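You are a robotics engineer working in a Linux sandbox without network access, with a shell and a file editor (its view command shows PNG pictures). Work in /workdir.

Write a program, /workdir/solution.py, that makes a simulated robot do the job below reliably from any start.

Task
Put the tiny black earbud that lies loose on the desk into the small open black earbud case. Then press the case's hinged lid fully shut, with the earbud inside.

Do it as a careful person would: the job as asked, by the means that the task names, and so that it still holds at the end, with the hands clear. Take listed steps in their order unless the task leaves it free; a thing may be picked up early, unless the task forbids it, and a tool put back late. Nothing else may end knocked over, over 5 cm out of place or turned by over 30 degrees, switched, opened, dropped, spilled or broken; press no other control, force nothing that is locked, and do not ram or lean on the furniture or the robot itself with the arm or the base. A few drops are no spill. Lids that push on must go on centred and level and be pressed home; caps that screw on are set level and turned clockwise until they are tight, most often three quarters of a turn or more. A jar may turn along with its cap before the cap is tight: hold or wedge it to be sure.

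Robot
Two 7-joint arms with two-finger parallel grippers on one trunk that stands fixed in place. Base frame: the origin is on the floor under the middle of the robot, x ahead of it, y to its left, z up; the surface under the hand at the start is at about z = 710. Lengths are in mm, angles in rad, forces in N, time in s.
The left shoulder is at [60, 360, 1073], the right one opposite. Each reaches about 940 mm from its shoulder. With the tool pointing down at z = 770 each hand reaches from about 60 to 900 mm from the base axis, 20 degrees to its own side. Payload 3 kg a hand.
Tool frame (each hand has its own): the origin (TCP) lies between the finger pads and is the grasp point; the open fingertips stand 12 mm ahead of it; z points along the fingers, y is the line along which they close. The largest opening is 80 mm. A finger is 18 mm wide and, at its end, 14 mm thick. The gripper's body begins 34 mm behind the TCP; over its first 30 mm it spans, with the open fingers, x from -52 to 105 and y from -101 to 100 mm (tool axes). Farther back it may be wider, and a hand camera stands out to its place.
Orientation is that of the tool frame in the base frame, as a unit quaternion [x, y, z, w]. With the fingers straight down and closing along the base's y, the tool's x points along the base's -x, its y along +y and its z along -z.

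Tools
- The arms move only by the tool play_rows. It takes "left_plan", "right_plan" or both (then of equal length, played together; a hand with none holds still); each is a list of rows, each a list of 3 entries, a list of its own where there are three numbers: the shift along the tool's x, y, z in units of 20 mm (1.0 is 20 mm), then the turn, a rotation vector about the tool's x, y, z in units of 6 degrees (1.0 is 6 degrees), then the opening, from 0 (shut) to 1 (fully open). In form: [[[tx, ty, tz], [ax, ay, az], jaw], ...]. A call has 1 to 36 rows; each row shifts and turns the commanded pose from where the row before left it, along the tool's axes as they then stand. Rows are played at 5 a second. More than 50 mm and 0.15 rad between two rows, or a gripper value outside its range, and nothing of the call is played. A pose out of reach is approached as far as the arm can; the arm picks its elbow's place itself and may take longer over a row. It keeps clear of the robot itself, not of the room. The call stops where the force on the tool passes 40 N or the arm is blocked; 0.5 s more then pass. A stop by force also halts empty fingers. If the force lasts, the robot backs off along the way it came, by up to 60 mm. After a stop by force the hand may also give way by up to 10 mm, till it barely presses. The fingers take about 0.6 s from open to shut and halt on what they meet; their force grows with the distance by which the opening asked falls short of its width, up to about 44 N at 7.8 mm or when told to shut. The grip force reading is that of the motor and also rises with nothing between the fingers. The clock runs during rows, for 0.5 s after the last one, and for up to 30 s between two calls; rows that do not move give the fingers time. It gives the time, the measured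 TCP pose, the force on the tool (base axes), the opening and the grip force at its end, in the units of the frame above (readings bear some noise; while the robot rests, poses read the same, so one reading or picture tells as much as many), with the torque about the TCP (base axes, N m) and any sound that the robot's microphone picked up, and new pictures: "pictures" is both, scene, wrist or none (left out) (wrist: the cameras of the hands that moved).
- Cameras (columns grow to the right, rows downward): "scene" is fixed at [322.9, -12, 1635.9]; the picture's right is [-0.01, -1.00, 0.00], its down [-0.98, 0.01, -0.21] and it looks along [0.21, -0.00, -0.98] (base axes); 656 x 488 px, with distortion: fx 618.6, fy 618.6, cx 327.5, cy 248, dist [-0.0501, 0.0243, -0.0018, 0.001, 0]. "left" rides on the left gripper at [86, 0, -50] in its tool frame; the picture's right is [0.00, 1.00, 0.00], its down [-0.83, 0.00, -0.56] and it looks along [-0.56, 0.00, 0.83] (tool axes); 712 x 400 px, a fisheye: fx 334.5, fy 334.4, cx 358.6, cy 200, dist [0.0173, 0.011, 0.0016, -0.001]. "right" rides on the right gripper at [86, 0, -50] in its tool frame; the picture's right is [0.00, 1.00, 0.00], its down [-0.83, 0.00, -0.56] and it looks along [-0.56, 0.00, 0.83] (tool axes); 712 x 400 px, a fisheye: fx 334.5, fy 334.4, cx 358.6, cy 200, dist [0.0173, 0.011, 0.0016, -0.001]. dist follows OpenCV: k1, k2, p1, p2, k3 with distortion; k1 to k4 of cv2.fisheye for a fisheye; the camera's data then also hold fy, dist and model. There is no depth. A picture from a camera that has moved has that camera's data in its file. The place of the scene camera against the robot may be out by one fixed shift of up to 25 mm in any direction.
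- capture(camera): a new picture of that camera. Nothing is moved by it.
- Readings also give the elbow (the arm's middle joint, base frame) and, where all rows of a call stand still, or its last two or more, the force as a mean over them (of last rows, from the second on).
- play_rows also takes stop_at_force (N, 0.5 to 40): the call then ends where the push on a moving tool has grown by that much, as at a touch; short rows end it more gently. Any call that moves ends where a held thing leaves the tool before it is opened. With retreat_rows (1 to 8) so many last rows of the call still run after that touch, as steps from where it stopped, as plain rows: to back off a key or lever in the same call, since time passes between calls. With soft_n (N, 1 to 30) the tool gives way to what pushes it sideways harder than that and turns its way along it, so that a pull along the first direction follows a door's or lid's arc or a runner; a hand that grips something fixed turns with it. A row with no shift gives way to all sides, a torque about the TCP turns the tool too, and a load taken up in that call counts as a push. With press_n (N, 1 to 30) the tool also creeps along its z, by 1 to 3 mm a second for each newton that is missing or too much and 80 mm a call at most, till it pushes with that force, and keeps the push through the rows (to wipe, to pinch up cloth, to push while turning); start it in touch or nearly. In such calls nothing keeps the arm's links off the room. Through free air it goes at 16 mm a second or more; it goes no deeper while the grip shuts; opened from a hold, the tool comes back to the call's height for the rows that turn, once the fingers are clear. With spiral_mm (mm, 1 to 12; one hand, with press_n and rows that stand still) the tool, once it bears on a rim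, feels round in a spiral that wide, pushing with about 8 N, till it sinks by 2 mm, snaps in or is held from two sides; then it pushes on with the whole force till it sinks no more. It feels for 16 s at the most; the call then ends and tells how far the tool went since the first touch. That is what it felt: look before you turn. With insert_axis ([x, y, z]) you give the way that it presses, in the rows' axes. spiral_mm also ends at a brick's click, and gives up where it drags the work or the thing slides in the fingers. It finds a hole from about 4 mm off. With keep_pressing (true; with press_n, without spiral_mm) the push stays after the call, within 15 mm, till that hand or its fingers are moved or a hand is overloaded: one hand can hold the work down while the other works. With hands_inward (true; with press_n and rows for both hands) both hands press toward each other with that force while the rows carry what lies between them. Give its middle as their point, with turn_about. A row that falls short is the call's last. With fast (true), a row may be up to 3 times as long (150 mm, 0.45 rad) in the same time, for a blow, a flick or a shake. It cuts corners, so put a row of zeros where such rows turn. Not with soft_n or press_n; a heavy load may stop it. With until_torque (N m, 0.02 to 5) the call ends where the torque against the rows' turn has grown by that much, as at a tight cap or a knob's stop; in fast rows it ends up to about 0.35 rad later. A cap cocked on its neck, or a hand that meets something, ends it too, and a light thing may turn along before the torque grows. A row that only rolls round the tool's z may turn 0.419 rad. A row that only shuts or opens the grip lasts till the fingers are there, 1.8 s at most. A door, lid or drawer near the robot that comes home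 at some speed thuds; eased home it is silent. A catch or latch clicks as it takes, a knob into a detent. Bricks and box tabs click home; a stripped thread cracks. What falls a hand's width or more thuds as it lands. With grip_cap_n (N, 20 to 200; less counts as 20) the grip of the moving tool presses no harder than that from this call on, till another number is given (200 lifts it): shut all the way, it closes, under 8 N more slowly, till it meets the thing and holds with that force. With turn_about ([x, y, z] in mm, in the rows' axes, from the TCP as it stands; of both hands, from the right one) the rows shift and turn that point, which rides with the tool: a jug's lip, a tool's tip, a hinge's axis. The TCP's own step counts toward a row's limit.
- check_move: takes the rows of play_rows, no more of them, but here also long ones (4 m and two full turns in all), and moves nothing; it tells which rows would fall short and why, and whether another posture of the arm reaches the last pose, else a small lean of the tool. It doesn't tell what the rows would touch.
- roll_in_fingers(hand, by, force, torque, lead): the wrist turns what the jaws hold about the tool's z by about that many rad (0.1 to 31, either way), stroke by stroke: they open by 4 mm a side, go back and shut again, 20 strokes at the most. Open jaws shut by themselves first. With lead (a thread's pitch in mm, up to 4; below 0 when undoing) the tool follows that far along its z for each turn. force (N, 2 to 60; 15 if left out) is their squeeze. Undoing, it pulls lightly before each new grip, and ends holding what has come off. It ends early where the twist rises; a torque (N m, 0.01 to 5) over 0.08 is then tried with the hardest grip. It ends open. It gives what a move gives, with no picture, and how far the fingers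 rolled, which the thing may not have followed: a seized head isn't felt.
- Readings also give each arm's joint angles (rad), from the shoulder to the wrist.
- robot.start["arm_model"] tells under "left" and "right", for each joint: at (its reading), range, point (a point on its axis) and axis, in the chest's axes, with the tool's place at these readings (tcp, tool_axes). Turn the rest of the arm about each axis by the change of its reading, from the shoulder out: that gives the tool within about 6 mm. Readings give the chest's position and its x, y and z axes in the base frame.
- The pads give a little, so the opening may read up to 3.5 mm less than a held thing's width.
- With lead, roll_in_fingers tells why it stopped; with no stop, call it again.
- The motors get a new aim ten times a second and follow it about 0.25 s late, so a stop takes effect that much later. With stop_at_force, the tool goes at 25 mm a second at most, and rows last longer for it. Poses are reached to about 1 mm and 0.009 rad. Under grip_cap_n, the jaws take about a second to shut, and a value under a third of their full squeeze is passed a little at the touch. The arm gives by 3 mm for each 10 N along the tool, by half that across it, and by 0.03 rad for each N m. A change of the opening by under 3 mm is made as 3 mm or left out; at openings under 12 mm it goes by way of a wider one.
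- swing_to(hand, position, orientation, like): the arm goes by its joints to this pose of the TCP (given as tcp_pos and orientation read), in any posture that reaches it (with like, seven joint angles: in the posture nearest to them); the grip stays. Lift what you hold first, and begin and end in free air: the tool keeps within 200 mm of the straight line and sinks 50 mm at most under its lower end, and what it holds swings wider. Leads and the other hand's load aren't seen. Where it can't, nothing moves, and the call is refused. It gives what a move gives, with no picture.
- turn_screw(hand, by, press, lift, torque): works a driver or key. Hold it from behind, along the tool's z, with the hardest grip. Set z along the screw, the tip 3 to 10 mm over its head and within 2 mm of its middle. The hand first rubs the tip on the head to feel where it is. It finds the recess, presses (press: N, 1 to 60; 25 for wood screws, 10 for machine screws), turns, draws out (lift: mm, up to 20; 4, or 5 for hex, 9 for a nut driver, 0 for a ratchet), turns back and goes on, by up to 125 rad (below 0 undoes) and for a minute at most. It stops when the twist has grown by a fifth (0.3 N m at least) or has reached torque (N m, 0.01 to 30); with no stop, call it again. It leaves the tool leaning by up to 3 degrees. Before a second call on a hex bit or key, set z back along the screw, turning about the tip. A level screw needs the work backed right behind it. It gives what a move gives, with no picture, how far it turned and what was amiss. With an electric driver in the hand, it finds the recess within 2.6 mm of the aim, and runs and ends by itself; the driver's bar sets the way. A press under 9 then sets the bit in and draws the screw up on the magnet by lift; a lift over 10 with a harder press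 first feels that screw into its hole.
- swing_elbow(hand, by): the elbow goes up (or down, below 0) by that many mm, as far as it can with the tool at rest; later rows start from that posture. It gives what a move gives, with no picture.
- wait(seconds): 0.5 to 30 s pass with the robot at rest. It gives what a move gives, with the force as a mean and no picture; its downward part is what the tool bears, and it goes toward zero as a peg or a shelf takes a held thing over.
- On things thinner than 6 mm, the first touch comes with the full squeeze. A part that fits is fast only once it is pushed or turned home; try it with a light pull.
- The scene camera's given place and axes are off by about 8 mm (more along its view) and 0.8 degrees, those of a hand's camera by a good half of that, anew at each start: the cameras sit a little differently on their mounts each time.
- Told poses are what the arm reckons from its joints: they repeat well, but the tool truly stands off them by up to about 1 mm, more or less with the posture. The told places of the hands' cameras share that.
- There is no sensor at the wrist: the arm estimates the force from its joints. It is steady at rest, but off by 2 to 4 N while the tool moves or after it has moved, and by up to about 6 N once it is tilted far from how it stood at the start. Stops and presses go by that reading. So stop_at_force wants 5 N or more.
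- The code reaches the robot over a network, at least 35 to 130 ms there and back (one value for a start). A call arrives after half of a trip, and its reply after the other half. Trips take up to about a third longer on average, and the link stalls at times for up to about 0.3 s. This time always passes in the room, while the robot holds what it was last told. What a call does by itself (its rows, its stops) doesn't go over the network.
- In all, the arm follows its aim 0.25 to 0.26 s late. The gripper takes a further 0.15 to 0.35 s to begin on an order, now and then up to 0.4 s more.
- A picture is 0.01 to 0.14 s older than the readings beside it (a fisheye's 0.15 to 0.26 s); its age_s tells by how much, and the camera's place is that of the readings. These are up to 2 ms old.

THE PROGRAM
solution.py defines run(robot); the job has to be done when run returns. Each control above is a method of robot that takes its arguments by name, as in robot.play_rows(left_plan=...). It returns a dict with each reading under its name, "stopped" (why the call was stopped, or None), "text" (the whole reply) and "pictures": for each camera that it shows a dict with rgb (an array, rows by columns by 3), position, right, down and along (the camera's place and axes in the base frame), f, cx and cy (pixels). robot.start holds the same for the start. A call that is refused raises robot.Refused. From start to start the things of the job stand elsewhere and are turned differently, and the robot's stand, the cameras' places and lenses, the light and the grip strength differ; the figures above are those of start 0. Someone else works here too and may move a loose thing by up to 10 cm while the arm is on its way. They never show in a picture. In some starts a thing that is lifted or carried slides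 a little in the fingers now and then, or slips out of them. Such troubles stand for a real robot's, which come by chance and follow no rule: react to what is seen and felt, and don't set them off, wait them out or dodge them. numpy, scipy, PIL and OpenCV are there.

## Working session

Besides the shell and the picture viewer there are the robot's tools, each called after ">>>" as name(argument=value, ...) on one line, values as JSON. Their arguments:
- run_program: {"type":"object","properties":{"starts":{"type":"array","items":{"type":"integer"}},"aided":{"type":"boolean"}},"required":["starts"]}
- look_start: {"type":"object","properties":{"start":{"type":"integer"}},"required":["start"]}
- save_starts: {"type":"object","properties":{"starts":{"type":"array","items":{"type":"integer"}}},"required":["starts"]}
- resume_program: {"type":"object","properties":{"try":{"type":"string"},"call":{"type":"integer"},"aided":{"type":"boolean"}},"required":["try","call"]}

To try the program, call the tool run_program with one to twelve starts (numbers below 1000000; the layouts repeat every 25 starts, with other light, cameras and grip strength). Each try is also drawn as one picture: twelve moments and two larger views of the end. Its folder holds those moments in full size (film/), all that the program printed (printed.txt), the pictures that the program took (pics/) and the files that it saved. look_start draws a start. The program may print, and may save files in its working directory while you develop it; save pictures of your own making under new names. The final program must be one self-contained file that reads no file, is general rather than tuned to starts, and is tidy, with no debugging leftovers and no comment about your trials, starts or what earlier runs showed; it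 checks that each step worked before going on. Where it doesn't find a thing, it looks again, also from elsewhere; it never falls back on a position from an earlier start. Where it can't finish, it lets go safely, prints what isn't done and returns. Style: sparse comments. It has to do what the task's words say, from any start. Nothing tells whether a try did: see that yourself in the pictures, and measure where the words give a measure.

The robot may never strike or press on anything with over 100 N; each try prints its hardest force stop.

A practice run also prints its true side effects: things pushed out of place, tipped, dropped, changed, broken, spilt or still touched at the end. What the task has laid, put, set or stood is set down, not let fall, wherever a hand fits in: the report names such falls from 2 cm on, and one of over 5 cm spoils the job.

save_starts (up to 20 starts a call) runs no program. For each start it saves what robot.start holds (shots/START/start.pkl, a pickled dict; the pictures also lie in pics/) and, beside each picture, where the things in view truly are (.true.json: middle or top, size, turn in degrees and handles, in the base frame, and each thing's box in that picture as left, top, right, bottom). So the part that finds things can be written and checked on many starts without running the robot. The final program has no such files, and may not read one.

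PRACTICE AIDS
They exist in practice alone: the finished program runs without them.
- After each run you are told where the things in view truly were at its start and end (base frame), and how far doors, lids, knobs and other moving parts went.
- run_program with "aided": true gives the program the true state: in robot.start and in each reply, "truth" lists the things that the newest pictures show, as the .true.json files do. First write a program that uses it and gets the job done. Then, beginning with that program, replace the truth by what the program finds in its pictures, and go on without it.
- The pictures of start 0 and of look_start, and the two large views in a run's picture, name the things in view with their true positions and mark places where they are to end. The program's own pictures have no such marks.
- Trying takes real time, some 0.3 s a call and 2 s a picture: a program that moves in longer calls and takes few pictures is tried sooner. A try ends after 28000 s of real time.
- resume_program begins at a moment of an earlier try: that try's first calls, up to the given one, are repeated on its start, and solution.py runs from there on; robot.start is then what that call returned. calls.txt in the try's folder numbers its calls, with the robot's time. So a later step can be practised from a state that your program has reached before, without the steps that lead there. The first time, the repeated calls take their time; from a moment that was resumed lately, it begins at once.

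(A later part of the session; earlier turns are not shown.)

```bash
cd /workdir; pkill -f mr.py; cat src/d_plan.py
```

```text
# ---------------------------------------------------------------- strokes: a few poses that do one thing, with a cost

def corners(strokes):
    return np.swapaxes(strokes, 0, 1)


def steps(strokes, step=7):
    """The poses along the strokes, last first."""
    return np.concatenate([between(corners(strokes), step)[::-1], strokes[None, :, 0]])


def keeps(poses, *rules):
    """Which strokes, given as their poses step by step, obey every rule (gap, shape, margin)."""
    clear = np.ones(poses.shape[1], bool)
    for step in poses:
        for gap, shape, margin in rules:
            clear[clear] = least(gap, shape, step[clear]) > margin
    return clear


def open_case_gap(points):
    return case_gap(points, np.array([0, 0, 0, 0, LID_OPEN]))


def dipping(goal, rise, slant=1):
    """Strokes that come down to the goal, along the fingers or (slant 0) upright."""
    down = tool_axes(goal)[..., 2]
    down[:, :2] *= np.reshape(slant, (-1, 1))
    return np.stack([shifted(goal, down * (rise / down[:, 2])[:, None]), goal], 1)


def tip_over(spot, height, yaw, pitch, side):
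    """Poses with a fingertip's lowest part at that spot; side 0 is both fingers, shut."""
    poses = np.c_[np.zeros((len(yaw), 2)), height + tip_drop(pitch), yaw, pitch, 80 * np.abs(side)]
    tip = np.c_[-8.75 * np.sign(pitch), 47 * side, np.full(len(yaw), 12)]
    poses[:, :2] = spot - np.einsum("nij,nj->ni", tool_axes(poses), tip)[:, :2]
    return poses


def pick_strokes(bud):
    """Grips from all sides. Off centre, one finger sweeps the earbud to the other."""
    grips = np.array([(46, 0), (64, 16), (64, -16), (80, 22), (80, -22), (80, 27), (80, -27)])
    hovers = np.array([(0, 30, 0), (25, 25, 4), (-25, 25, 4), (40, 12, 9), (-40, 12, 9)])
    yaw, pitch, grip, hover = combine(range(0, 360, 6), PITCHES, range(len(grips)), range(len(hovers))).T
    (opening, aside), (back, up, penalty) = grips[grip.astype(int)].T, hovers[hover.astype(int)].T
    goal = np.c_[bud[:2] + heading(yaw - 90) * aside[:, None], bud[2] + 1.5 + tip_drop(pitch), yaw, pitch, opening]
    cost = penalty + (pitch / 12) ** 2 + (aside / 7) ** 2 + (wrap(yaw - bud[3], 90) / 7) ** 2
    cost += np.abs(wrap(yaw - bud[3], 180)) / 45
    return np.stack([shifted(goal, np.c_[heading(yaw) * back[:, None], up]), goal], 1), cost


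@functools.cache
def insert_strokes(grip_pitch, width):
    """In the case's frame, each as deep as it can go: only jaws that close along its length fit in.

    An earbud that is let go at a tilt tumbles, and may end upright in the lid's way.
    """
    cargo, found, costs = held_bud(grip_pitch), [], []
    left = combine(range(0, 360, 10), PITCHES, (0, -10, 10))
    left = left[np.abs(left[:, 1] - grip_pitch) <= np.where(left[:, 0] % 180 == 90, 24, 0)]
    for fall, across in combine((1, 3, 5, 8, 11, 14, 17.5, 21, 26, 31), (0, -2, 2, -4, 4)):
        yaw, pitch, along = left.T
        goal = np.c_[np.zeros((len(left), 3)), yaw, pitch, np.full(len(left), width)]
        points = placed(cargo, goal)
        goal[:, :2] = np.c_[along, 0 * along + across] - points[..., :2].mean(1)
        goal[:, 2] = CASE_FLOOR + fall + np.maximum(tip_drop(pitch) - 1.5, -points[..., 2].min(1))
        strokes = dipping(goal, max(CASE_RIM + 11 - CASE_FLOOR - fall, 6))
        fit = keeps(steps(strokes), (open_case_gap, FINGERS, 2), (open_case_gap, cargo, 0.8), (open_case_gap, PALM, 4))
        fit[fit] = keeps(steps(opened(strokes[fit], width + RELEASE)), (open_case_gap, FINGERS, 0.7))
        cost = (pitch / 12) ** 2 + np.abs(along) / 3 + abs(across) + np.abs(pitch - grip_pitch) * (0.2 + fall / 4)
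        found.append(strokes[fit])
        costs.append(cost[fit] + 1.3 * fall + 25 * (fall > 20))
        left = left[~fit]
    return np.concatenate(found), np.concatenate(costs)


def lid_spot(length, depth, angle):
    """Where a point of the lid lies, that far from the hinge and from the lid's rim."""
    return HINGE + turn("x", -angle) @ [0, -length, depth]


@functools.cache
def shut_strokes(angle):
    """In the case's frame: a fingertip rides on the lid as it turns.

    The hinge is too stiff for a level push, which would only slide the case. So an upright lid is
    drawn over by its top edge while the finger bears on it; after that it can be pressed down.
    """
    yaw, pitch, side, along = combine(range(0, 360, 10), PITCHES, (0, 1, -1), (0, -10, 10)).T
    ahead, aside = np.abs(heading(yaw)).T
    sole = np.where(side, 7, 14) * ahead + 8.75 * aside * (pitch == 0)  # half the tip's lowest part, across the case
    if angle > UPRIGHT:
        spots = [lid_spot(LID_LENGTH, 6, stage) + [0, 0, 1] for stage in (angle, (angle + LEANING) / 2, LEANING)]
        back = -sole  # a load on the edge's far side would hold the lid open
    else:
        spots = [lid_spot(27, LID, stage) for stage in (angle, angle / 2, 0)]
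        back = sole
    spots = [spots[0] + [0, 0, 16], *spots, spots[-1] * [1, 1, 0] + [0, 0, spots[0][2] + 8]]
    strokes = np.stack([tip_over(np.c_[along, across + back], height, yaw, pitch, side) for _, across, height in spots], 1)
    fit = keeps(corners(strokes), (open_case_gap, PALM, 4))
    cost = (pitch / 12) ** 2 + (14 - sole) / 2 + 4 * np.abs(side) + np.abs(along) / 3
    return strokes[fit], cost[fit]


def riding(pose, case, end):
    """From above the lid: the poses that keep the fingertip on it, without slipping, till it stands at end."""
    poses, count = [], int((case[4] - end) / 5) + 2
    forward = np.r_[heading(case[3] - 90), 0] * np.radians(case[4] - end) / (count - 1)
    for angle in np.linspace(case[4], end, count):
        for _ in range(8):
            gaps = lid_gap(points := placed(TIP_SKIN, pose), [*case[:4], angle])
            pose = raised(pose, -gaps.min())
        poses.append(pose)
        pose = shifted(pose, forward * (points[gaps.argmin(), 2] - case[2] - CASE_RIM))
    return np.array(poses)


@functools.cache
def hook_strokes(along):
    """In the case's frame: one finger dips into it, that far from its middle."""
    found, costs = [], []
    left = combine(range(0, 360, 10), PITCHES, (1, -1), (0, 1))
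    for depth, inward, across in combine((9, 6), (0, 4), (0, -4, 4)):
        yaw, pitch, side, slant = left.T
        goal = tip_over(np.array([along - np.sign(along) * inward, across]), CASE_RIM - depth, yaw, pitch, side)
        strokes = dipping(goal, depth + 7, slant)
        fit = keeps(steps(strokes), (open_case_gap, FINGERS, 2.2))
        fit[fit] = keeps(corners(strokes[fit]), (open_case_gap, PALM, 6))
        found.append(strokes[fit])
        costs.append(((pitch / 12) ** 2 + inward / 2 + abs(across) / 2 + 9 - depth)[fit])
        left = left[~fit]
    return np.concatenate(found), np.concatenate(costs)


@functools.cache
def clasp_strokes():
    """In the case's frame: grips on the shut case, across it or end to end."""
    side, skew, pitch, along, slant = combine(range(0, 360, 90), (0, -12, 12, -24, 24), PITCHES,
                                              (0, -9, 9, -16, 16), (1, 0, 2)).T
    endwise = side % 180 > 0
    goal = np.c_[along, 0 * along, 3 + tip_drop(pitch), side + skew, pitch, np.where(endwise, 80, 58)]
    strokes = dipping(goal, CASE_RIM + LID + 4, slant)
    fit = np.where(endwise, along == 0, np.abs(skew) < 20) & ((pitch != 0) | (slant == 1))
    fit[fit] = keeps(steps(strokes[fit]), (functools.partial(case_gap, case=np.zeros(5)), HAND, 4))
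    cost = (pitch / 14) ** 2 + np.abs(along) / 3 + 8 * endwise + np.abs(skew) / 2 + np.abs(slant - 1)
    return strokes[fit], cost[fit]


def stray(places, home):
    """How far out of place a thing is; 1 is the most that it may be."""
    return np.maximum(np.linalg.norm(places[..., :2] - home[:2], axis=-1) / 50, np.abs(wrap(places[..., 3] - home[3])) / 30)


def trailed(case, along, pulls, count=12):
    """The places that the case passes while a finger inside draws it along; it swings in behind the finger."""
    places, step = [np.tile(case, (len(pulls), 1))], pulls * (1 - 6 / np.linalg.norm(pulls, axis=1, keepdims=True)) / count
    for _ in range(count):
        place = places[-1].copy()
        lever = along[:, None] * heading(place[:, 3])
        place[:, 3] += np.degrees(lever[:, 0] * step[:, 1] - lever[:, 1] * step[:, 0]) / (along ** 2 + 44 ** 2)
        place[:, :2] += lever + step - along[:, None] * heading(place[:, 3])
        places.append(place)
    return np.array(places)


# ---------------------------------------------------------------- planning

def cheapest(graph):
    """The nodes on the cheapest way from the first to the last, or None."""
    before = sparse.csgraph.dijkstra(graph, indices=0, return_predecessors=True)[1]
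    chain = [len(before) - 1]
    while chain[-1] > 0:
        chain.append(before[chain[-1]])
    return np.array(chain[::-1]) if chain[-1] == 0 else None


def shunned(poses, faults):
    return 5.0 ** (span(poses[:, None], faults) < 55).sum(1)


class Planner:
    """Chooses strokes and routes for one arm among the furniture, the case and the earbud."""

    MARGINS = np.array([ROOMY, 11.0])

    def __init__(self, arm, room, case, bud, grip=None, daring=False, wary=False):
        self.arm, self.room, self.case, self.bud, self.grip = arm, room, case, bud, grip
        self.daring, self.low = daring, grip is not None and not wary
        self.shape = HAND if grip is None else np.vstack([HAND, held_bud(grip[0])])

    def case_gap(self, points):
        return np.full(points.shape[:-1], 99.0) if self.case is None else case_gap(points, self.case)

    def bud_gap(self, points):
        return np.full(points.shape[:-1], 99.0) if self.bud is None else bud_gap(points, self.bud)

    def gaps(self, poses):
        """For each pose, its distance from the furniture and from all else."""
        points = placed(self.shape, poses)
        low = points[..., 2] < DESK + 75
        others = np.full(low.shape, 99.0)
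        others[low] = np.min([gap(points[low]) for gap in (self.room.ground_gap, self.case_gap, self.bud_gap)], 0)
        return np.stack([self.room.gap(points).min(-1), others.min(-1)], -1)

    def rank(self, strokes, cost, fits=None, tight=None, count=6):
        """The best few strokes that are safe and within reach, as (cost, stroke)."""
        tight = tight or (GRAZING if self.daring else TIGHT)
        strokes = self.arm.unwrapped(strokes)
        travel = span(self.arm.pose, strokes[:, 0])
        cost = cost + (0.01 if self.grip is None else 0.03) * travel + 2 * (travel > 12)
        order = np.argsort(cost)
        order = order[self.arm.within_reach(strokes[order]).all(1)]
        best = []
        for batch in np.array_split(order, len(order) // 400 + 1):
            if not len(batch) or len(best) >= count and best[-1][0] < cost[batch[0]]:
                break
            batch = batch[keeps(corners(strokes[batch]), (self.room.gap, PALM[::6], tight),
                                (self.room.gap, self.shape, tight), (self.room.ground_gap, PALM, 6))]
            if len(batch) and fits:
                batch = batch[fits(strokes[batch])]
            if len(batch):
                room = least(self.room.gap, self.shape, steps(strokes[batch], 14)).min(0)
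                slack = self.arm.slack(self.room, corners(strokes[batch]), jump=True).min(0)
                total = cost[batch] + 2 * np.maximum(ROOMY - room, 0) + 30 * np.maximum(0.2 - slack, 0)
                good = (room > tight) & (slack > 0)
                best = sorted(best + list(zip(total[good], batch[good])))[:count]
        return [(total, strokes[number]) for total, number in best]

    def exposure(self, poses):
        """The harm if the earbud slipped here: it may bounce off the desk, and it is hard to see on the mat."""
        spot, height = poses[:, :3], poses[:, 2] - DESK
        return (self.grip is not None) * (6 * (self.room.from_edge(spot) < height / 2) + 2 * (self.room.level(spot) > DESK))

    def rates(self, poses, limits):
        """What a mm of travel costs. The earbud is best carried low over the bare desk; else the hand flies high."""
        gaps = np.concatenate([self.gaps(part) for part in np.array_split(poses, len(poses) // 200 + 1)])
        height = poses[:, 2] - DESK
        extra = np.maximum(height - 50, 0) / 5 if self.low else np.maximum(95 - height, 0) / 25
        extra += self.exposure(poses)
        extra += ((np.maximum(self.MARGINS - gaps, 0) / [3.5, 3]) ** 2).sum(-1)
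        return np.where((gaps < limits).any(-1), BARRED, 1 + extra)

    def tolls(self, a, b, limits, faults):
        """What straight legs cost."""
        poses = np.linspace(a, b, 12).reshape(-1, 6)
        return span(a, b) * (self.rates(poses, limits) * shunned(poses, faults)).reshape(12, -1).mean(0)

    def scatter(self, start, goal, count):
        """Random poses round the straight way, between the start and the goal."""
        share = RANDOM.uniform(-0.3, 1.3, (count, 1)).clip(0, 1)
        spread = RANDOM.choice([12, 25, 50, 100], (count, 1)) * [1, 1, 1, 0.3, 0.12, 0]
        spread[::2, 2] *= 0.15 if self.low else 1.3
        poses = start + share * (goal - start) + RANDOM.normal(size=(count, 6)) * spread
        return np.vstack([start, poses[self.arm.within_reach(poses) & (poses[:, 2] > DESK + 15)], goal])

    def route(self, stroke, count):
        """A cheap free path to the stroke's start over so many random poses, as (cost, path), or None."""
        start, goal, faults = self.arm.pose, stroke[0], np.zeros((0, 6))
        limits = np.minimum(self.gaps(np.array([start, goal])).min(0) - 1, [TIGHT + 2, 5])
        nodes = self.scatter(start, goal, count)
        rate = self.rates(nodes, limits)
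        nodes, rate = nodes[rate < BARRED], rate[rate < BARRED]
        length, near = spatial.KDTree(nodes * SPAN).query(nodes * SPAN, min(20, len(nodes)))
        graph = sparse.csr_array(((length * (1 + length / 60) * (rate[:, None] + rate[near]) / 2).ravel(),
                                  (np.repeat(range(len(nodes)), near.shape[1]), near.ravel())))
        graph = graph.maximum(graph.T)
        for _ in range(150):
            chain = cheapest(graph)
            if chain is None or len(faults) > min(count, 6):
                return None
            a, b = chain[:-1], chain[1:]
            barred = self.tolls(nodes[a], nodes[b], limits, faults[:0]) > BARRED / 12
            if barred.any():
                graph[a[barred], b[barred]] = np.inf
                continue
            i, j = np.triu_indices(len(chain), 1)
            i, j = np.array([i, j])[:, (j - i < 3) | (i % 2 + j % 2 == 0) | (j == len(chain) - 1)]
            shortcuts = 25 + self.tolls(nodes[chain[i]], nodes[chain[j]], limits, faults)
            path = nodes[chain[cheapest(sparse.csr_array((shortcuts, (i, j)), (len(chain),) * 2))]]
            poses, whole = between(path, 6), np.concatenate([path[1:], stroke[1:]])
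            rates, slack = self.rates(poses, limits - 1), self.arm.slack(self.room, whole[:, None])[:, 0]
            bad = np.concatenate([poses[rates == BARRED], between([start, *whole], 25)[slack <= 0]])
            if not len(bad):
                return rates.mean() * span(path[:-1], path[1:]).sum(), path[1:]
            faults = np.vstack([faults, bad[len(bad) // 2]])
            graph.data *= shunned(nodes, faults[-1:])[graph.indices]
        return None

    def looks(self, target, yaw, distance, slant, opening):
        """Poses from which the hand's camera has a free view of the target in the middle of its picture."""
        swing, tilt, scale = combine(range(-120, 121, 15), range(-30, 16, 5), (0.85, 1, 1.15, 1.4)).T
        poses = opened(np.c_[np.zeros((len(swing), 3)), yaw + swing, 34 - slant + tilt, 0 * swing], opening)
        axes = tool_axes(poses)
        eyes = target - (scale * distance)[:, None] * (axes @ SIGHT)
        poses[:, :3] = eyes - axes @ CAMERA
        view = self.room.gap(np.linspace(eyes, target + [0, 0, 25], 20)).min(0)
        cost = np.abs(swing) + np.abs(tilt) + 100 * np.abs(scale - 1) + 4 * np.maximum(30 - view, 0)
        high = keeps(poses[None], (self.room.ground_gap, HAND, 70))
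        return self.rank(poses[high, None], (cost + 10 * self.exposure(poses))[high], tight=25)

    def picks(self):
        def fits(strokes):
            closing = [strokes[:, -1] * [1, 1, 1, 1, 1, share] for share in (0.7, 0.45, 0.2)]
            return keeps(np.concatenate([closing, steps(strokes, 12)]),
                         (self.room.ground_gap, FINGERS, 1.2), (self.case_gap, HAND, 4))

        strokes, cost = pick_strokes(self.bud)
        prospects = self.prospects()
        cost += np.interp(strokes[:, -1, 4], PITCHES, np.minimum(prospects - prospects.min(), REGRIP))
        spot = strokes[:, -1, :3]
        good = (self.room.level(spot) == self.bud[2]) & (self.room.from_edge(spot) > 8)
        return self.rank(strokes[good], cost[good], fits)

    def lays(self):
        """Strokes that set the held earbud down on the bare desk."""
        bay, (pitch, width) = self.room.bay(sky=35), self.grip
        crowding = np.maximum(70 - self.room.sky(bay), 0) + np.maximum(110 - np.linalg.norm(bay - self.case[:3], axis=1), 0)
        spot, yaw = combine(range(len(bay)), range(0, 360, 30)).T.astype(int)
        goal = np.c_[bay[spot] + [0, 0, 2 + tip_drop(pitch)], yaw, np.tile([pitch, width], (len(yaw), 1))]
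        strokes = dipping(goal, 25, 0)
        clear = keeps(corners(strokes), (self.case_gap, FINGERS, 25), (self.case_gap, PALM, 10))
        return self.rank(strokes[clear], crowding[spot[clear]] / 2)

    def inserts(self, grip=None, **options):
        strokes, cost = insert_strokes(*grip or self.grip)
        return self.rank(attach(strokes, self.case), cost, **options)

    def prospects(self):
        """What putting the earbud in will cost after a grip at each pitch."""
        return np.array([(self.inserts((pitch, 15), count=1) or [(BARRED,)])[0][0] for pitch in PITCHES])

    def shuts(self, **options):
        strokes, cost = shut_strokes(round(self.case[4] / 4) * 4)
        return self.rank(attach(strokes, self.case), cost, **options)

    def returns(self, home):
        """Strokes that lift the shut case a little and set it down near that place."""
        shifts = np.vstack([circle(radius, 0, count) for radius, count in ((0, 1), (14, 6), (26, 10), (35, 14))])
        spot, twist = combine(range(len(shifts)), (0, -10, 10, -19, 19)).T
        shifts = shifts[spot.astype(int)]
        goals = np.c_[home[:3] + shifts, self.case[3] + wrap(home[3] - self.case[3]) + twist]
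        miss = (np.linalg.norm(shifts, axis=1) / 11) ** 2 + (twist / 7) ** 2
        good = self.passable(np.array([np.broadcast_to(home[:4], goals.shape), goals]))
        grips, cost = clasp_strokes()
        first = attach(grips, self.case)
        fit = self.arm.within_reach(first).all(1) & keeps(corners(first), (self.room.gap, HAND, GRAZING))
        grips, cost, first = grips[fit], cost[fit], first[fit]
        lasts = [attach(grips, goal)[:, ::-1] for goal in goals[good]]
        strokes = [np.concatenate([first, raised(first[:, 1:], 8), raised(last[:, :1], 8), last], 1) for last in lasts]
        return self.rank(np.concatenate(strokes), np.add.outer(miss[good], cost).ravel())

    def workable(self, tight):
        """Whether what is left to do can be done with the case where it stands."""
        if self.bud is not None:
            strokes, cost = map(np.concatenate, zip(*(insert_strokes(pitch, 15) for pitch in PITCHES[PITCHES > -30])))
            good = cost < (45 if tight > TIGHT else BARRED)
            if not self.rank(attach(strokes[good], self.case), cost[good], tight=tight, count=1):
                return False
        return bool(self.shuts(tight=tight, count=1))

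    def pulls(self, worker, home):
        """Strokes that draw the case to where the worker's hand can get at it, or at least toward there.

        Each comes as (cost, stroke, the case's place after it).
        """
        along, length, direction = combine((-16, 16), range(30, 211, 15), range(-114, 115, 12)).T
        pulls = heading(self.case[3] + direction) * (np.sign(along) * length)[:, None]
        tracks = trailed(self.case, along, pulls)
        ends, free = tracks[-1], self.passable(tracks)

        def hooks(useful, order, extra, count, good=lambda end: True):
            found, tried = [], []
            for i in np.flatnonzero(useful)[np.argsort(order[useful])]:
                like = [j for j in tried if along[j] == along[i]]
                if len(like) < count and all(np.linalg.norm(pulls[i] - pulls[j]) > 24 for j in like) and good(ends[i]):
                    tried.append(i)
                    found += self.hooks(along[i], pulls[i], tracks[:, i], extra[i])
            return found

        extra = (length + np.maximum(120 - self.bud_gap(ends[:, :3]), 0)) / 8 + 15 * (stray(ends, home) > 0.72)
        found = hooks(free & (self.room.sky(ends) > 45), extra, extra, 5,
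                      lambda end: Planner(worker, self.room, end, self.bud).workable(17))
        if not any(cost < 70 for cost, *_ in found):
            now, *left = spatial.KDTree(self.room.bay()).query(np.vstack([self.case, ends])[:, :3])[0]
            found += hooks(free & (left < now - 15) & (length < 100), left + length / 2, 50 + (left + length) / 8, 8)
        return sorted(found, key=lambda entry: entry[0])[:8]

    def passable(self, track):
        """Which of the case's tracks stay away from the desk's and the mat's edges and from other things."""
        turned = np.concatenate([heading(track[..., 3]), 0 * track[..., :1]], -1)
        tips = track[..., :3] + np.multiply.outer([-16, 16], turned)
        clear = True
        for gap, margin in ((self.room.from_edge, 28), (self.room.from_mat_edge, 28), (self.bud_gap, 42), (self.room.gap, 35)):
            gaps = gap(tips).min(0)
            clear &= (gaps > np.minimum(margin, gaps[0] - 1)).all(0)
        return clear

    def hooks(self, along, pull, track, extra):
        def fits(strokes):
            clear = keeps(steps(strokes, 15), (self.room.ground_gap, FINGERS, 3), (self.bud_gap, HAND, 4))
            for share, place in zip(np.linspace(0, 1, len(track))[2::2], track[2::2]):
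                poses = strokes[None, clear, 1] + share * np.r_[pull, 0, 0, 0, 0]
                lid = functools.partial(lid_gap, case=place)
                clear[clear] = keeps(poses, (lid, PALM, 5), (lid, FINGERS, 0))
            return clear

        strokes, cost = hook_strokes(along)
        strokes = attach(strokes, self.case)
        strokes = np.concatenate([strokes, shifted(strokes[:, ::-1], np.r_[pull, 0])], 1)
        cost = cost + extra + abs(track[-1, 3] - track[0, 3]) / 8
        return [(*entry, track[-1]) for entry in self.rank(strokes, cost, fits, count=2)]
```

```bash
cd /workdir; cat src/e_job.py
```

```text
# ---------------------------------------------------------------- the job

class Job:
    # High above anything that can stand on a desk in front of the robot.
    FIRST_LOOKS = np.array([[420, -150, 1090, 90, 20, 80], [400, -100, 1090, 0, 10, 80], [400, -250, 1090, 45, 10, 80.0]])
    # The spot on the desk, the heading, the distance, the slant and the opening.
    OVERVIEWS = [([120, 110, 0], 0, 400, 14, 44), ([130, 130, 0], 90, 320, 34, 10), ([170, 220, 0], 10, 300, 50, 60),
                 ([260, 120, 0], 60, 260, 30, 60), ([150, -40, 0], 0, 280, 15, 60), ([60, 150, 0], 130, 260, 15, 60)]

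    def __init__(self, robot):
        self.robot = robot
        self.arms = [Arm(robot, "right"), Arm(robot, "left")]
        self.room = self.case = self.home = self.bud = self.grip = self.way_back = None
        self.unsure = {"case", "earbud"}
        self.stowed = self.latched = self.cramped = self.ill_held = self.shaken = False
        self.picks = self.presses = self.false_alarms = 0
        self.glimpse = self.hunch = 0  # signs that the earbud is in the case: from pictures, from where it left the hand

    # Getting about

    def planner(self, arm=None, daring=False):
        return Planner(arm or self.arm, self.room, self.case, self.bud, self.grip, daring, wary=bool(self.unsure))

    def options(self, rank, arm):
        return rank(self.planner(arm)) or [(cost + 100, *rest) for cost, *rest in rank(self.planner(arm, daring=True))]

    def offers(self, rank, extra=lambda arm: 0):
        """Each hand that has strokes for a step, with them, the best first."""
        offers = [(arm, self.options(rank, arm)) for arm in self.arms if arm is self.arm or self.grip is None]
        return sorted((offer for offer in offers if offer[1]),
                      key=lambda offer: offer[1][0][0] + 8 * (offer[0] is not self.arm) + extra(offer[0]))

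    def go(self, ranked):
        """Travel to the start of the best stroke that has a route; returns its entry, or None."""
        planner = self.planner()
        for entry in ranked:
            length = span(self.arm.pose, entry[1][0])
            routes = [(0, entry[1][:1])] if length < 12 else []
            for count, fair in ((0, 0), (2500, 1.7), (25000, 4)):
                if not routes or min(route[0] for route in routes) > fair * (length + 60):
                    routes += filter(None, [planner.route(entry[1], count)])
            if routes:
                self.way_back = None
                self.arm.move(*min(routes, key=lambda route: route[0])[1], step=22)
                return entry
        return None

    def park(self):
        offsets = combine([0], [0], (0, -110, -220), range(-180, 180, 45), (0, -20, 20), [0])
        if not self.go(self.planner().rank(self.arm.home + offsets[:, None], span(0, offsets) / 25)):
            raise OutOfReach("no safe way to draw the hand back")

    def approach(self, what, thing, rank, offers=None):
        """Hover at the start of a stroke and make sure that the thing is still there; returns the entry's rest."""
        for arm, ranked in self.offers(rank) if offers is None else offers:
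            if arm is not self.arm:
                self.park()
                self.arm = arm
                if not arm.calibrated:
                    self.calibrate()
                ranked = self.options(rank, arm)
            if entry := self.go(ranked):
                stroke = shifted(entry[1], np.broadcast_to(self.confirm(thing), entry[1][:, :3].shape))
                self.arm.move(stroke[0])
                self.way_back = stroke[0]
                return stroke, *entry[2:]
        raise OutOfReach(f"no safe way to {what}")

    # Looking

    def look(self):
        self.arm.rest()
        picture = self.robot.capture(camera=self.arm.side)["pictures"][self.arm.side]
        return View(picture, *self.arm.measured(), self.arm.read("width"), self.arm.mount, self.grip is not None)

    def tour(self, outlooks):
        """A view from each of the outlooks that the hand can get to."""
        for *outlook, opening in outlooks:
            if self.go(self.planner().looks(*outlook, opening if self.grip is None else self.grip[1])):
                yield self.look()

    def overviews(self):
        return [(to_world(np.array(spot, float), self.room.corner), yaw + self.room.corner[3], *rest)
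                for spot, yaw, *rest in self.OVERVIEWS]

    def find_desk(self):
        for arm in self.arms:
            arm.move(arm.home, step=35)
        views = []
        for pose, yaws in zip(self.FIRST_LOOKS, ([0], [0], range(-24, 25, 3))):
            self.arm.move(pose, step=35)
            views.append(self.look().mask(None))
            corner = sweep(views, desk_outline, combine(range(200, 800, 140), (-230, -90, 50), [DESK], yaws), 70, 5)[0]
            if match(views, desk_outline, corner, NO_SHIFT, 5)[0] > 0.65:
                self.room = Room(corner)
                return
        raise Retry("the desk is not in view")

    def calibrate(self):
        views, score, corner = [], 0, None
        for view in self.tour(self.overviews()):
            views.append(view)
            if len(views) > 1:
                score, corner = calibrate(views, self.room)
            if score > 0.82:
                break
        if score < 0.6:
            raise Retry("the pictures don't fit the desk")
        if not any(arm.calibrated for arm in self.arms):
            self.room.corner = corner
        self.arm.calibrated = True
        self.search(views)

    def search(self, views):
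        if "case" in self.unsure:
            score, case = find_case(views, self.room)
            if score < 0.7:
                return
            case[4] = np.clip(case[4], 0, LID_OPEN)
            if self.case is not None:
                case[3] = self.case[3] + wrap(case[3] - self.case[3], 180 if case[4] < 12 else 360)
            self.case, self.home = case, case.copy() if self.home is None else self.home
            self.unsure.remove("case")
        if "earbud" in self.unsure:
            score, bud = find_bud(views, self.room, self.case)
            if score > 0.7:
                self.bud, self.hunch, self.glimpse = bud, 0, 0
                self.unsure.remove("earbud")
            elif self.picks:
                self.glimpse = max(self.glimpse, filled(views[-1], self.case))
                if self.hunch == 1 and self.glimpse > 0.6:
                    self.stowed, self.unsure = True, set()

    def survey(self):
        """Look for what may have moved: first where it was, then all over the desk."""
        last, yaw = self.case if "case" in self.unsure or self.bud is None else self.bud, self.arm.pose[3]
        if self.bud is None and self.grip is None and self.picks and not self.stowed:
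            yaw = self.case[3] + 90 + np.clip(wrap(yaw - self.case[3] - 90), -90, 90)  # not from behind the lid
        near = [] if last is None else [(last[:3], yaw, 190, 17, 60), (last[:3], yaw + 80, 230, 17, 60)]
        for view in self.tour(near + self.overviews()):
            self.search([view])
            if not self.unsure:
                return
        if self.unsure == {"earbud"} and self.glimpse + self.hunch > 0.64:  # it lies nowhere else
            self.stowed, self.unsure = True, set()
        else:
            raise Retry(f"the {min(self.unsure)} is nowhere to be seen")

    def confirm(self, thing):
        """The slight shift by which the thing's place is corrected."""
        outline, place = (case_outline, self.case) if thing == "case" else (bud_outline, self.bud)
        score, rival, shift = slip(self.look().mask(self.room), outline, place)
        if score < 0.45 - 0.1 * self.false_alarms or rival > 0.17 + 0.1 * self.false_alarms:
            self.false_alarms += 1
            raise Retry(f"the {thing} is not seen where it was")
        self.false_alarms = 0
        place[:3] += shift
        return shift

    # Handling

    def lower(self, goal, short):
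        """Go down gently; a touch up to that far short of the goal counts as arriving."""
        try:
            self.arm.move(goal, stop_at_force=9)
        except Retry:
            if self.arm.pose[2] > goal[2] + short:
                raise

    def pull(self, worker):
        """Draw the case into the open, with one finger in it."""
        (_, hook, end, way_out), case = self.approach("draw the case out", "case", lambda planner: planner.pulls(worker, self.home))
        self.lower(hook, 1)
        self.way_back = None
        self.arm.move(end, way_out)
        self.case = case
        self.unsure.add("case")

    def pick(self, offers):
        (hover, goal), = self.approach("grip the earbud", "earbud", Planner.picks, offers)
        self.lower(goal, 2)
        width = self.arm.squeeze()
        if not 9 < width < 23:
            raise Retry("the earbud is not between the fingers")
        self.grip, self.bud, self.picks = (goal[4], round(width)), None, self.picks + 1
        self.arm.move(opened(hover, width))
        self.ill_held = askew(self.look(), goal[4]) > 0.6 or width > 19

    def fetch(self):
        """Pick the earbud up, once the same hand can get at the case."""
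        roomy = {arm: not self.cramped and self.planner(arm).workable(12) for arm in self.arms}
        offers, self.cramped = self.offers(Planner.picks, lambda arm: 60 * (not roomy[arm])), False
        if roomy[offers[0][0]] if offers else bud_gap(self.case[:3], self.bud) > 130:
            return self.pick(offers)
        try:
            self.pull(offers[0][0] if offers else self.arm)
        except OutOfReach:
            self.pick([offer for offer in self.offers(Planner.picks) if self.planner(offer[0]).workable(GRAZING)])

    def set_down(self, goal, short):
        self.lower(goal, short)
        if self.arm.read("width") < 8:
            raise Retry("nothing is between the fingers")
        self.arm.release(max(self.arm.read("width"), goal[5] - 2) + RELEASE)
        return self.arm.pose[5]

    def insert(self, offers):
        (hover, goal), = self.approach("put the earbud in", "case", Planner.inserts, offers)
        self.ill_held = True  # if it meets the rim, it has shifted in the fingers
        opening = self.set_down(goal, self.case[2] + CASE_RIM - 6 + tip_drop(goal[4]) - goal[2])
        self.grip, self.hunch, self.unsure = None, 1, {"case", "earbud"}
        self.arm.move(opened(hover, opening))

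    def lay_down(self):
        """Set the earbud back on the desk; returns whether there was a way to."""
        if entry := self.go(self.planner().lays()):
            self.way_back, goal = entry[1]
            opening = self.set_down(goal, 10)
            self.grip, self.bud, self.unsure = None, np.r_[goal[:2], DESK, goal[3]], {"case", "earbud"}
            self.arm.move(opened(self.way_back, opening))
        return bool(entry)

    def deliver(self):
        """Put the earbud in, or lay it down where a better grip can be had."""
        offers = self.offers(Planner.inserts)
        cost = offers[0][1][0][0] if offers else BARRED
        poor = self.ill_held or cost > self.planner().prospects()[PITCHES > -30].min() + REGRIP
        if poor and self.picks < 5 and self.lay_down():
            return
        try:
            self.insert(offers)
        except OutOfReach:
            self.cramped = True
            if not self.lay_down():
                raise

    def feel(self, pose):
        """Come down on a surface expected at this pose; returns how much higher it lies."""
        self.arm.move(raised(pose, 3), step=4, hold=2)
        unloaded = self.arm.read("ft_force")[2]
        for depth in np.arange(0, 5, 0.8):
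            self.arm.move(raised(pose, -depth), step=1.5, hold=2)
            rise = self.arm.read("tcp_pos")[2] - pose[2]
            if rise + depth > 1 and self.arm.read("ft_force")[2] - unloaded > 2.5:
                return rise
        raise Retry("the finger did not meet the lid")

    def shut(self):
        stroke, = self.approach("shut the lid", "case", Planner.shuts)
        self.arm.clicked = False
        if self.case[4] > UPRIGHT:
            arc = riding(stroke[0], self.case, LEANING)
            arc = raised(arc, self.feel(arc[0]))
            arc[:, 2] -= np.interp(np.linspace(self.case[4], LEANING, len(arc)), [55, 68, 78], [0.8, 1.5, 2.6])
            self.arm.move(arc[0], hold=2)
            self.arm.move(*arc, step=2)
            self.case[4] = LEANING
        else:
            arc = riding(stroke[0], self.case, 0)
            self.presses += 1
            self.arm.move(raised(arc[0], 3), *raised(arc, -1), raised(arc[-1], -1.5 - self.presses), step=3, hold=2)
            self.latched, self.case[4] = self.case[4] == 0, 0  # a lid that was home already makes no sound
        self.arm.move(stroke[-1])
        self.latched |= self.arm.clicked
        self.unsure.add("case")

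    def close(self):
        if self.presses > 4:
            raise OutOfReach("the lid does not stay down")
        try:
            self.shut()
        except OutOfReach:
            if self.case[4] < 85:
                raise
            self.pull(self.arm)

    def put_back(self):
        (_, grip, *carry, way_out), = self.approach("put the case back", "case", lambda planner: planner.returns(self.home))
        self.lower(grip, 2)
        if self.arm.squeeze() < 25:
            raise Retry("the case is not between the fingers")
        self.way_back = None
        self.arm.move(*carry[:-1])
        self.set_down(opened(carry[-1], min(grip[5] - 3, 77)), 12)
        self.case[:4] = np.r_[to_world(to_local(self.case[:3], grip), carry[-1]), self.case[3] + carry[-1][3] - grip[3]]
        self.unsure.add("case")
        self.arm.move(way_out)

    def recover(self):
        """Let go of anything but a well held earbud, back out, and trust no place."""
        self.shaken, way_back, self.way_back = False, self.way_back, None
        self.arm.rest()
        width = self.arm.read("width")
        if self.arm.squeezing and (self.grip is None or width < 8):
            self.grip, self.hunch = None, 0.15 * (np.linalg.norm(self.arm.pose[:2] - self.case[:2]) < 45)
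            self.arm.release(min(width + 10, 80))
        if self.grip is None or not self.ill_held:
            self.unsure |= {"case"} if self.stowed or self.grip else {"case", "earbud"}
        if way_back is None:
            way_back = dipping(self.arm.pose[None], max(DESK + 48 - self.arm.pose[2], 0))[0, 0]
        self.arm.move(opened(way_back, self.arm.pose[5]))

    # What comes next

    def left_to_do(self):
        steps = [(not self.stowed, "the earbud is not in the case", self.fetch if self.grip is None else self.deliver),
                 (not self.latched or self.case[4] > 20, "the lid is not shut", self.close),
                 (self.case is not None and stray(self.case, self.home) > 0.86, "the case is out of its place", self.put_back)]
        return [step[1:] for step in steps if step[0]]

    def next_step(self):
        needs = [(self.shaken, self.recover), (self.room is None, self.find_desk),
                 (not self.arm.calibrated, self.calibrate), (self.unsure, self.survey)]
        return next(iter([step for needed, step in needs if needed] + [step for _, step in self.left_to_do()]), None)

    def work(self):
        patience = 60
        while patience > 0 and (step := self.next_step()):
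            patience -= 1
            try:
                step()
            except Retry as trouble:
                print(f"Trying again: {trouble}.")
                self.shaken, self.cramped = True, isinstance(trouble, OutOfReach)
                patience -= 8 if self.cramped else 1

    def leave(self):
        """Set down whatever is held and clear the hand."""
        for _ in range(3):
            try:
                if self.shaken:
                    self.recover()
                if self.grip is None or self.lay_down():
                    return self.room and self.park()
            except Retry:
                self.shaken = True
        print("Not done: the hand is not drawn back.")


def run(robot):
    job = Job(robot)
    job.work()
    job.leave()
    lacking = [text for text, _ in job.left_to_do()]
    print(f"Not done: {'; '.join(lacking)}." if lacking else "Done: the earbud is in the case and the lid is shut.")
```

```bash
cd /workdir; cat src/b_vision.py
```

```text
# ---------------------------------------------------------------- what things look like

def slab(half, corner, levels):
    """The corners of a rounded box, from pairs of height and inset."""
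    angle = (np.arange(4)[:, None] * 90 + np.linspace(0, 90, 7)).ravel()
    middle = np.repeat([[1, 1], [-1, 1], [-1, -1], [1, -1]], 7, 0) * (np.array(half) - corner)
    return np.vstack([np.c_[middle + (corner - inset) * heading(angle), np.full(28, z)] for z, inset in levels])


CASE_BODY = slab(CASE_HALF, CASE_CORNER, [(0, 3), (4.3, 0), (18.4, 0), (CASE_RIM, 0.5)])
CASE_LID = slab(CASE_HALF, CASE_CORNER, [(22.7, 1.5), (23.7, 0), (30.2, 0), (32.65, 3.1)])
BUD_BODY = slab([8.55, 7.05], 5.7, [(0, 1.5), (2, 0), (8, 0), (10, 1.5)])
BUD_TIP = slab([3.8, 3.8], 3.8, [(6.5, 3), (7.5, 1.1), (10.2, 0), (12.9, 1.1), (13.9, 3)]) + [6, 4.1, 0]


def case_parts(case):
    lid = (CASE_LID - HINGE) @ turn("x", max(case[4], -8)) + HINGE
    return [to_world(part, case) for part in (CASE_BODY, lid)]


def bud_parts(bud):
    return [to_world(part, bud) for part in (BUD_BODY, BUD_TIP)]


def silhouette(parts, step, view, place):
    """The outline of a thing made of convex parts: its points, as a function of the place, and their normals."""
    offsets = [part - view.eye() for part in parts(place)]
    sight = np.vstack(offsets).mean(0)
    right = unit(np.cross(sight, view.axes[1]))
    frame = np.array([right, np.cross(unit(sight), right)])
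    flats = [(part @ frame.T * (sight @ sight / np.maximum(part @ sight, 1))[:, None]) for part in offsets]
    hulls = [spatial.ConvexHull(flat) for flat in flats]
    picks, first, weights, normals = np.eye(sum(map(len, flats))), 0, [], []
    for flat, hull in zip(flats, hulls):
        a, b = hull.vertices, np.roll(hull.vertices, -1)
        sides = flat[b] - flat[a]
        marks = np.r_[0, np.cumsum(np.linalg.norm(sides, axis=1))]
        side, share = np.divmod(np.interp(np.linspace(0, marks[-1], int(min(marks[-1] / step, 200)), endpoint=False),
                                          marks, range(len(marks))), 1)
        side, share = side.astype(int), share[:, None]
        points, outward = flat[a[side]] + share * sides[side], unit(sides[side, ::-1] * [1, -1])
        bare = np.all([((points + way * outward) @ other.equations[:, :2].T + other.equations[:, 2]).max(1) > 0
                       for other in hulls if other is not hull for way in (0.3, step, 2 * step)], 0)
        weights.append((picks[first + a[side]] * (1 - share) + picks[first + b[side]] * share)[bare])
        normals.append(outward[bare] @ frame)
        first += len(flat)
    weights = np.vstack(weights)
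    return lambda moved: weights @ np.vstack(parts(moved)), np.vstack(normals)


case_outline = functools.partial(silhouette, case_parts, 2.5)
bud_outline = functools.partial(silhouette, bud_parts, 1.2)


def straight(edges):
    """Points and normals along edges given as (start, end, normal, number of points)."""
    return (np.vstack([np.linspace(a, b, count) for a, b, _, count in edges]),
            np.vstack([np.tile(normal, (count, 1)) for *_, normal, count in edges]))


MAT_EDGES = [((14, 0, MAT), (Room.MAT_DEPTH - 14, 0, MAT), (0, 1, 0), 50),
             ((0, -14, MAT), (0, -130, MAT), (-1, 0, 0), 20),
             ((Room.MAT_DEPTH, -14, MAT), (Room.MAT_DEPTH, -100, MAT), (1, 0, 0), 20)]
DESK_EDGES = [((Room.FRONT, 10, 0), (Room.FRONT, 270, 0), (1, 0, 0), 50),
              ((80, Room.LEFT, 0), (330, Room.LEFT, 0), (0, -1, 0), 15)]
PAD_EDGES = [((8.75, 9.5, -3), (8.75, 9.5, 9), (0, 1, 0), 10),
             ((8.75, 3.5, 10.2), (8.75, 8, 10.2), (0, 0, 1), 6),
             ((-8.75, 3.5, -5.3), (-8.75, 7, -5.3), (-1, 0, 0), 4)]


def flat_outline(edges, view, corner):
    points, normals = straight(edges)
    points[:, 2] *= ((to_local(view.eye(), corner) - points) * normals).sum(1) < 0
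    return functools.partial(to_world, points), normals @ turn("z", corner[3]).T


mat_outline = functools.partial(flat_outline, MAT_EDGES)
desk_outline = functools.partial(flat_outline, MAT_EDGES + DESK_EDGES)


def pad_outline(view, _=None):
    """The edges of the dark finger pads."""
    points, normals = straight(PAD_EDGES)
    points[:, 1] += view.opening / 2
    points, normals = (np.vstack([part, part * [1, -1, 1]]) @ view.tool.T for part in (points, normals))
    return lambda _=None: points + view.tcp, normals


# ---------------------------------------------------------------- a hand camera's picture

class View:
    """The mount is the camera's error against its given place: a shift and a turn in the tool frame."""

    MOUNT_PLAY = np.array([5, 5, 5, 0.4, 0.4, 0.4])

    def __init__(self, picture, tcp, tool, opening, mount, laden=False):
        self.tcp, self.tool, self.opening, self.mount, self.laden = tcp, tool, opening, mount, laden
        self.axes = np.array([picture[name] for name in ("right", "down", "along")], float)
        self.focus, self.centre = np.array([picture["f"], picture["fy"]]), np.array([picture["cx"], picture["cy"]])
        self.lens = np.r_[np.array(picture["dist"])[::-1], 1]
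        self.grey = cv2.GaussianBlur(np.asarray(picture["rgb"], np.float32)[..., :2].mean(2), (0, 0), 0.7)
        self.shades = np.log(self.grey + 6)
        self.clear = None

    def eye(self, mount=None):
        return self.tcp + self.tool @ (CAMERA + (self.mount if mount is None else mount)[:3])

    def project(self, points, mount=None):
        mount = self.mount if mount is None else mount
        axes = self.axes @ Rotation.from_rotvec(self.tool @ mount[3:], degrees=True).as_matrix().T
        rays = (points - self.eye(mount)) @ axes.T
        radius = np.hypot(rays[..., :1], rays[..., 1:2]) + 1e-9
        angle = np.minimum(np.arctan2(radius, rays[..., 2:]), 1.5)
        return self.centre + self.focus * rays[..., :2] * (angle * np.polyval(self.lens, angle ** 2) / radius)

    def mask(self, room, parts=()):
        """Leave out the pixels that show the lens's rim, the hand, the furniture or these convex parts."""
        size = self.grey.shape[::-1]
        spread = (np.dstack(np.meshgrid(*(np.arange(2, side, 5) for side in size))) - self.centre) / self.focus
        radius, angles = np.linalg.norm(spread, axis=-1, keepdims=True) + 1e-9, np.linspace(0, 1.5, 50)
        angle = np.interp(radius, angles * np.polyval(self.lens, angles ** 2), angles)
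        clear = angle[..., 0] < 1.04
        if room is not None:
            rays = np.dstack([spread / radius * np.sin(angle), np.cos(angle)]) @ self.axes
            far = (self.eye()[2] - DESK) / np.maximum(-rays[..., 2:], 0.2)
            clear &= np.all([room.gap(self.eye() + rays * far * share) > 3 for share in np.linspace(0.05, 1, 36)], 0)
        clear = cv2.resize(clear.astype(np.uint8), size, interpolation=cv2.INTER_NEAREST)
        tip = box_points([-8.75, -1.5, -4.6], [8.75, 14.3, 11], 20)
        link = np.array([(x, y + out, z) for x in (-9, 9) for y in (7, 15) for z, out in ((-4.6, 0), (-24, 16), (-40, 16))])
        hand = [(part + [0, self.opening / 2, 0]) * [1, side, 1] for part in (tip, link) for side in (1, -1)]
        hand += [box_points([-12, -9, -6], [12, 9, 15], 30)] * self.laden
        for part in [*parts, *(part @ self.tool.T + self.tcp for part in hand)]:
            cv2.fillConvexPoly(clear, cv2.convexHull(self.project(part).astype(np.int32)), 0)
        self.clear = cv2.erode(clear, np.ones((5, 5), np.uint8), borderValue=0) > 0
        return self

    def shows(self, pixels):
        columns, rows = np.moveaxis(np.clip(pixels.round(), 0, np.array(self.grey.shape[::-1]) - 1).astype(int), -1, 0)
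        return self.clear[rows, columns]

    def shade(self, points, masked=True):
        """The logarithm of the brightness at the points, NaN where the picture doesn't show them."""
        pixels = self.project(points)
        shades = ndimage.map_coordinates(self.shades, np.moveaxis(pixels, -1, 0)[::-1], order=1, cval=np.nan)
        return np.where(self.shows(pixels), shades, np.nan) if masked else shades

    def scale(self, points):
        """Pixels per mm."""
        return self.focus[0] / np.linalg.norm(points - self.eye(), axis=-1).mean()

    def edges(self, points, normals, reach):
        """The steepest rise in brightness along each normal: its pixel, its direction and whether it is distinct."""
        pixels = self.project(points)
        across = unit(self.project(points + 0.1 * normals) - pixels + 1e-9)
        ways = np.arange(-reach - 1, reach + 1.1, 0.25)
        lines = pixels[:, None] + ways[:, None] * across[:, None]
        grey = ndimage.map_coordinates(self.grey, np.moveaxis(lines, -1, 0)[::-1], order=1) + 6
        rise = (grey[:, 8:] - grey[:, :-8]) / np.sqrt(grey[:, 8:] + grey[:, :-8])
        best, rows = rise.argmax(1), np.arange(len(points))
        distinct = (best > 0) & (best < rise.shape[1] - 1) & (grey[rows, best + 8] > 1.15 * grey[rows, best])
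        return lines[rows, best + 4], across, distinct


# ---------------------------------------------------------------- fitting shapes to pictures

NO_SHIFT = np.zeros((1, 3))


def contrast(view, points, normals, margin, masked=True):
    """For each outline point, from -1 to 1: whether it is dark on its inner side; NaN where it isn't seen."""
    outer, inner = (view.shade(points + side * margin * normals, masked) for side in (1, -1))
    return np.tanh((outer - inner) / 0.4)


def polls(views, outline, place, shifts, margin):
    """For each view: the contrast along an outline at each shift from the place, and each point's share in its area."""
    for view in views:
        points, normals = outline(view, place)
        points = points(place)
        yield (contrast(view, points + shifts[:, None], normals, max(margin, 1.5 / view.scale(points))),
               ((points - points.mean(0)) * normals).sum(1))


def match(*trial, needed=0.5):
    """How well an outline fits the pictures: 1 at best, less where not the needed part of it is seen."""
    total, seen = np.sum([np.mean([np.nan_to_num(votes), np.isfinite(votes)], -1) for votes, _ in polls(*trial)], 0)
    return total / np.maximum(seen + 0.05, needed)


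def evidence(*trial):
    """How much dark an outline explains, so that a whole thing wins over a part of it."""
    return sum(np.nansum((votes - 0.35) * shares, 1) for votes, shares in polls(*trial))


def sweep(views, outline, places, reach, step, measure=match):
    """The best fit on a grid round each of the places, the best first."""
    ways = np.arange(-reach, reach + 0.1, step)
    shifts = combine(ways, ways, [0])
    scores = np.array([measure(views, outline, place, shifts, step) for place in places])
    fits = np.array(places)
    fits[:, :3] += shifts[scores.argmax(1)]
    return fits[np.argsort(-scores.max(1))]


def refine(views, things, reaches, free_mount=False):
    """Draw outlines onto the edges near them. Each thing is (outline, place, play); returns the places.

    The views share one mount, which may be fitted along with them, whole or in part.
    """
    mount = views[0].mount
    values = np.concatenate([mount, *(place for _, place, _ in things)])
    play = np.concatenate([View.MOUNT_PLAY * free_mount, *(play for *_, play in things)])
    free, prior = play > 0, np.r_[np.zeros(6), values[6:]]
    cuts = np.cumsum([6, *(len(place) for _, place, _ in things)])[:-1]

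    def residuals(guess, targets):
        values[free] = guess
        error, *places = np.split(values, cuts)
        return np.concatenate([(guess - prior[free]) / play[free] / 2, *(
            ((view.project(points(places[number])[used], error) - pixels) * across).sum(1)
            for view, number, points, used, pixels, across in targets)])

    for reach in reaches:
        targets = []
        for view in views:
            for number, ((outline, _, _), place) in enumerate(zip(things, np.split(values, cuts)[1:])):
                points, normals = outline(view, place)
                pixels, across, used = view.edges(points(place), normals, max(reach * view.scale(points(place)), 2))
                used &= view.shows(pixels) | (outline is pad_outline)
                targets.append((view, number, points, used, pixels[used], across[used]))
        values[free] = optimize.least_squares(residuals, values[free], args=(targets,), x_scale=play[free],
                                              loss="cauchy", f_scale=max(reach / 2, 0.5), max_nfev=8).x
        mount[:] = values[:6]
    return np.split(values, cuts)[1:]


def calibrate(views, room):
    """Fit the camera's mount to the finger pads and the mat; returns the score and the mat's corner."""
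    shifts = combine(*[np.arange(-13.2, 13.3, 1.2)] * 3)
    score = -((shifts / View.MOUNT_PLAY[:3]) ** 2).sum(1) / 2
    views[0].mount[:] = 0
    for view in views:
        points, normals = pad_outline(view)
        score += np.nansum(contrast(view, points() - (shifts @ view.tool.T)[:, None], normals, 0.8, masked=False), 1)
    views[0].mount[:3] = shifts[score.argmax()]
    corner = sweep([view.mask(room) for view in views], desk_outline, [room.corner], 30, 2)[0]
    play = [5, 5, 0, 0.02]
    corner, = refine(views, [(desk_outline, corner, play)], (14, 8, 4), free_mount=np.arange(6) > 2)
    corner = refine(views, [(pad_outline, [], []), (mat_outline, corner, play)], (4, 2.5, 1.5, 1), free_mount=True)[1]
    return match(views, desk_outline, corner, NO_SHIFT, 2)[0], corner


def spots(views, room, radius, margin, height):
    """Where something dark of about that size lies on the desk, the likeliest first."""
    ring = circle(1, 0, 16)
    grid = to_world(combine(range(0, 345, 3), range(-150, 390, 3), [height]), room.corner).reshape(115, -1, 3)
    votes = np.concatenate([np.fmin(*np.split(contrast(view, grid[:, :, None] + radius * ring, ring, margin), 2, -1))
                            for view in views], -1)
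    score = np.nansum(votes, -1) / np.maximum(np.isfinite(votes).sum(-1), 8) * (room.gap(grid) > radius / 2)
    score = ndimage.gaussian_filter(score, radius / 9)
    peaks = (score == ndimage.maximum_filter(score, radius // 2 + 3)) & (score > 0.1)
    return [np.r_[spot[:2], room.level(spot)] for spot in grid[peaks][np.argsort(-score[peaks])[:6]]]


def fit(views, outline, seeds, turns, reach, step, play):
    """The best fit at the seeds, turned in any of these ways, as (score, place)."""
    best = 0, None
    for seed in seeds:
        places = [refine(views, [(outline, place, play)], (2 * step, step, 1, 0.7))[0]
                  for place in sweep(views, outline, [np.r_[seed, way] for way in turns], reach, step, evidence)[:10]]
        place = max(places, key=lambda place: evidence(views, outline, place, NO_SHIFT, 1)[0])
        score = match(views, outline, place, NO_SHIFT, 1, needed=0.75)[0]
        best = (score, place) if score > best[0] else best
        if score > 0.8:
            break
    return best


def find_case(views, room):
    seeds = spots([view.mask(room) for view in views], room, 32, 22, 14)[:3]
    return fit(views, case_outline, seeds, combine(range(0, 360, 15), range(0, 101, 20)), 28, 4, [5, 5, 0, 8, 10])


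def find_bud(views, room, case):
    seeds = spots([view.mask(room, case_parts(case)) for view in views], room, 9, 6, 6)
    return fit(views, bud_outline, seeds, range(0, 360, 30), 4, 1, [3, 3, 0, 20])


def slip(view, outline, place):
    """How well a thing fits at about its place, how much better farther off, and the slight shift that suits it."""
    shifts = combine(*[np.arange(-18, 18.1, 0.75)] * 2, [0])
    scores = match([view], outline, place, shifts, 1)
    best = np.argmax(scores - 0.015 * (shifts ** 2).sum(1))
    return scores[best], scores.max() - scores[best], shifts[best]


def askew(view, pitch):
    """Signs that the held earbud is off its seat: it is light there, and dark a little way to the other side."""
    middle, line = view.tcp + view.tool @ held_bud(pitch)[:, :3].mean(0), view.tool[:, 1]
    probes = middle + np.outer([-3, 3, 10, -10], unit(np.cross(middle - view.eye(), line)))
    seat, beside = np.split(np.median(view.shade(probes[:, None] + np.outer(range(-4, 5), line), masked=False), 1), 2)
    pads = view.tcp + combine([8.75], np.array([-1, 1]) * (view.opening / 2 + 5), range(0, 9, 2)) @ view.tool.T
    return np.max(seat - np.maximum(beside, np.median(view.shade(pads, masked=False))))


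def filled(view, case):
    """How well the earbud's outline fits something lighter in the dark of the open case."""
    shifts = to_world(combine(np.arange(-22, 22.1, 1.2), np.arange(-8.4, 8.5, 1.2), [CASE_FLOOR]), case) - case[:3]
    sight = case[:3] + [0, 0, 8] + np.outer(range(0, 70, 2), unit(view.eye() - case[:3]))
    shifts, view = shifts[(case_gap(sight[:, None] + shifts, case) > 2).all(0)], view.mask(None)
    return max(-match([view], bud_outline, np.r_[case[:3], yaw], shifts, 1.5, needed=1).min(initial=0)
               for yaw in range(0, 360, 20))
```

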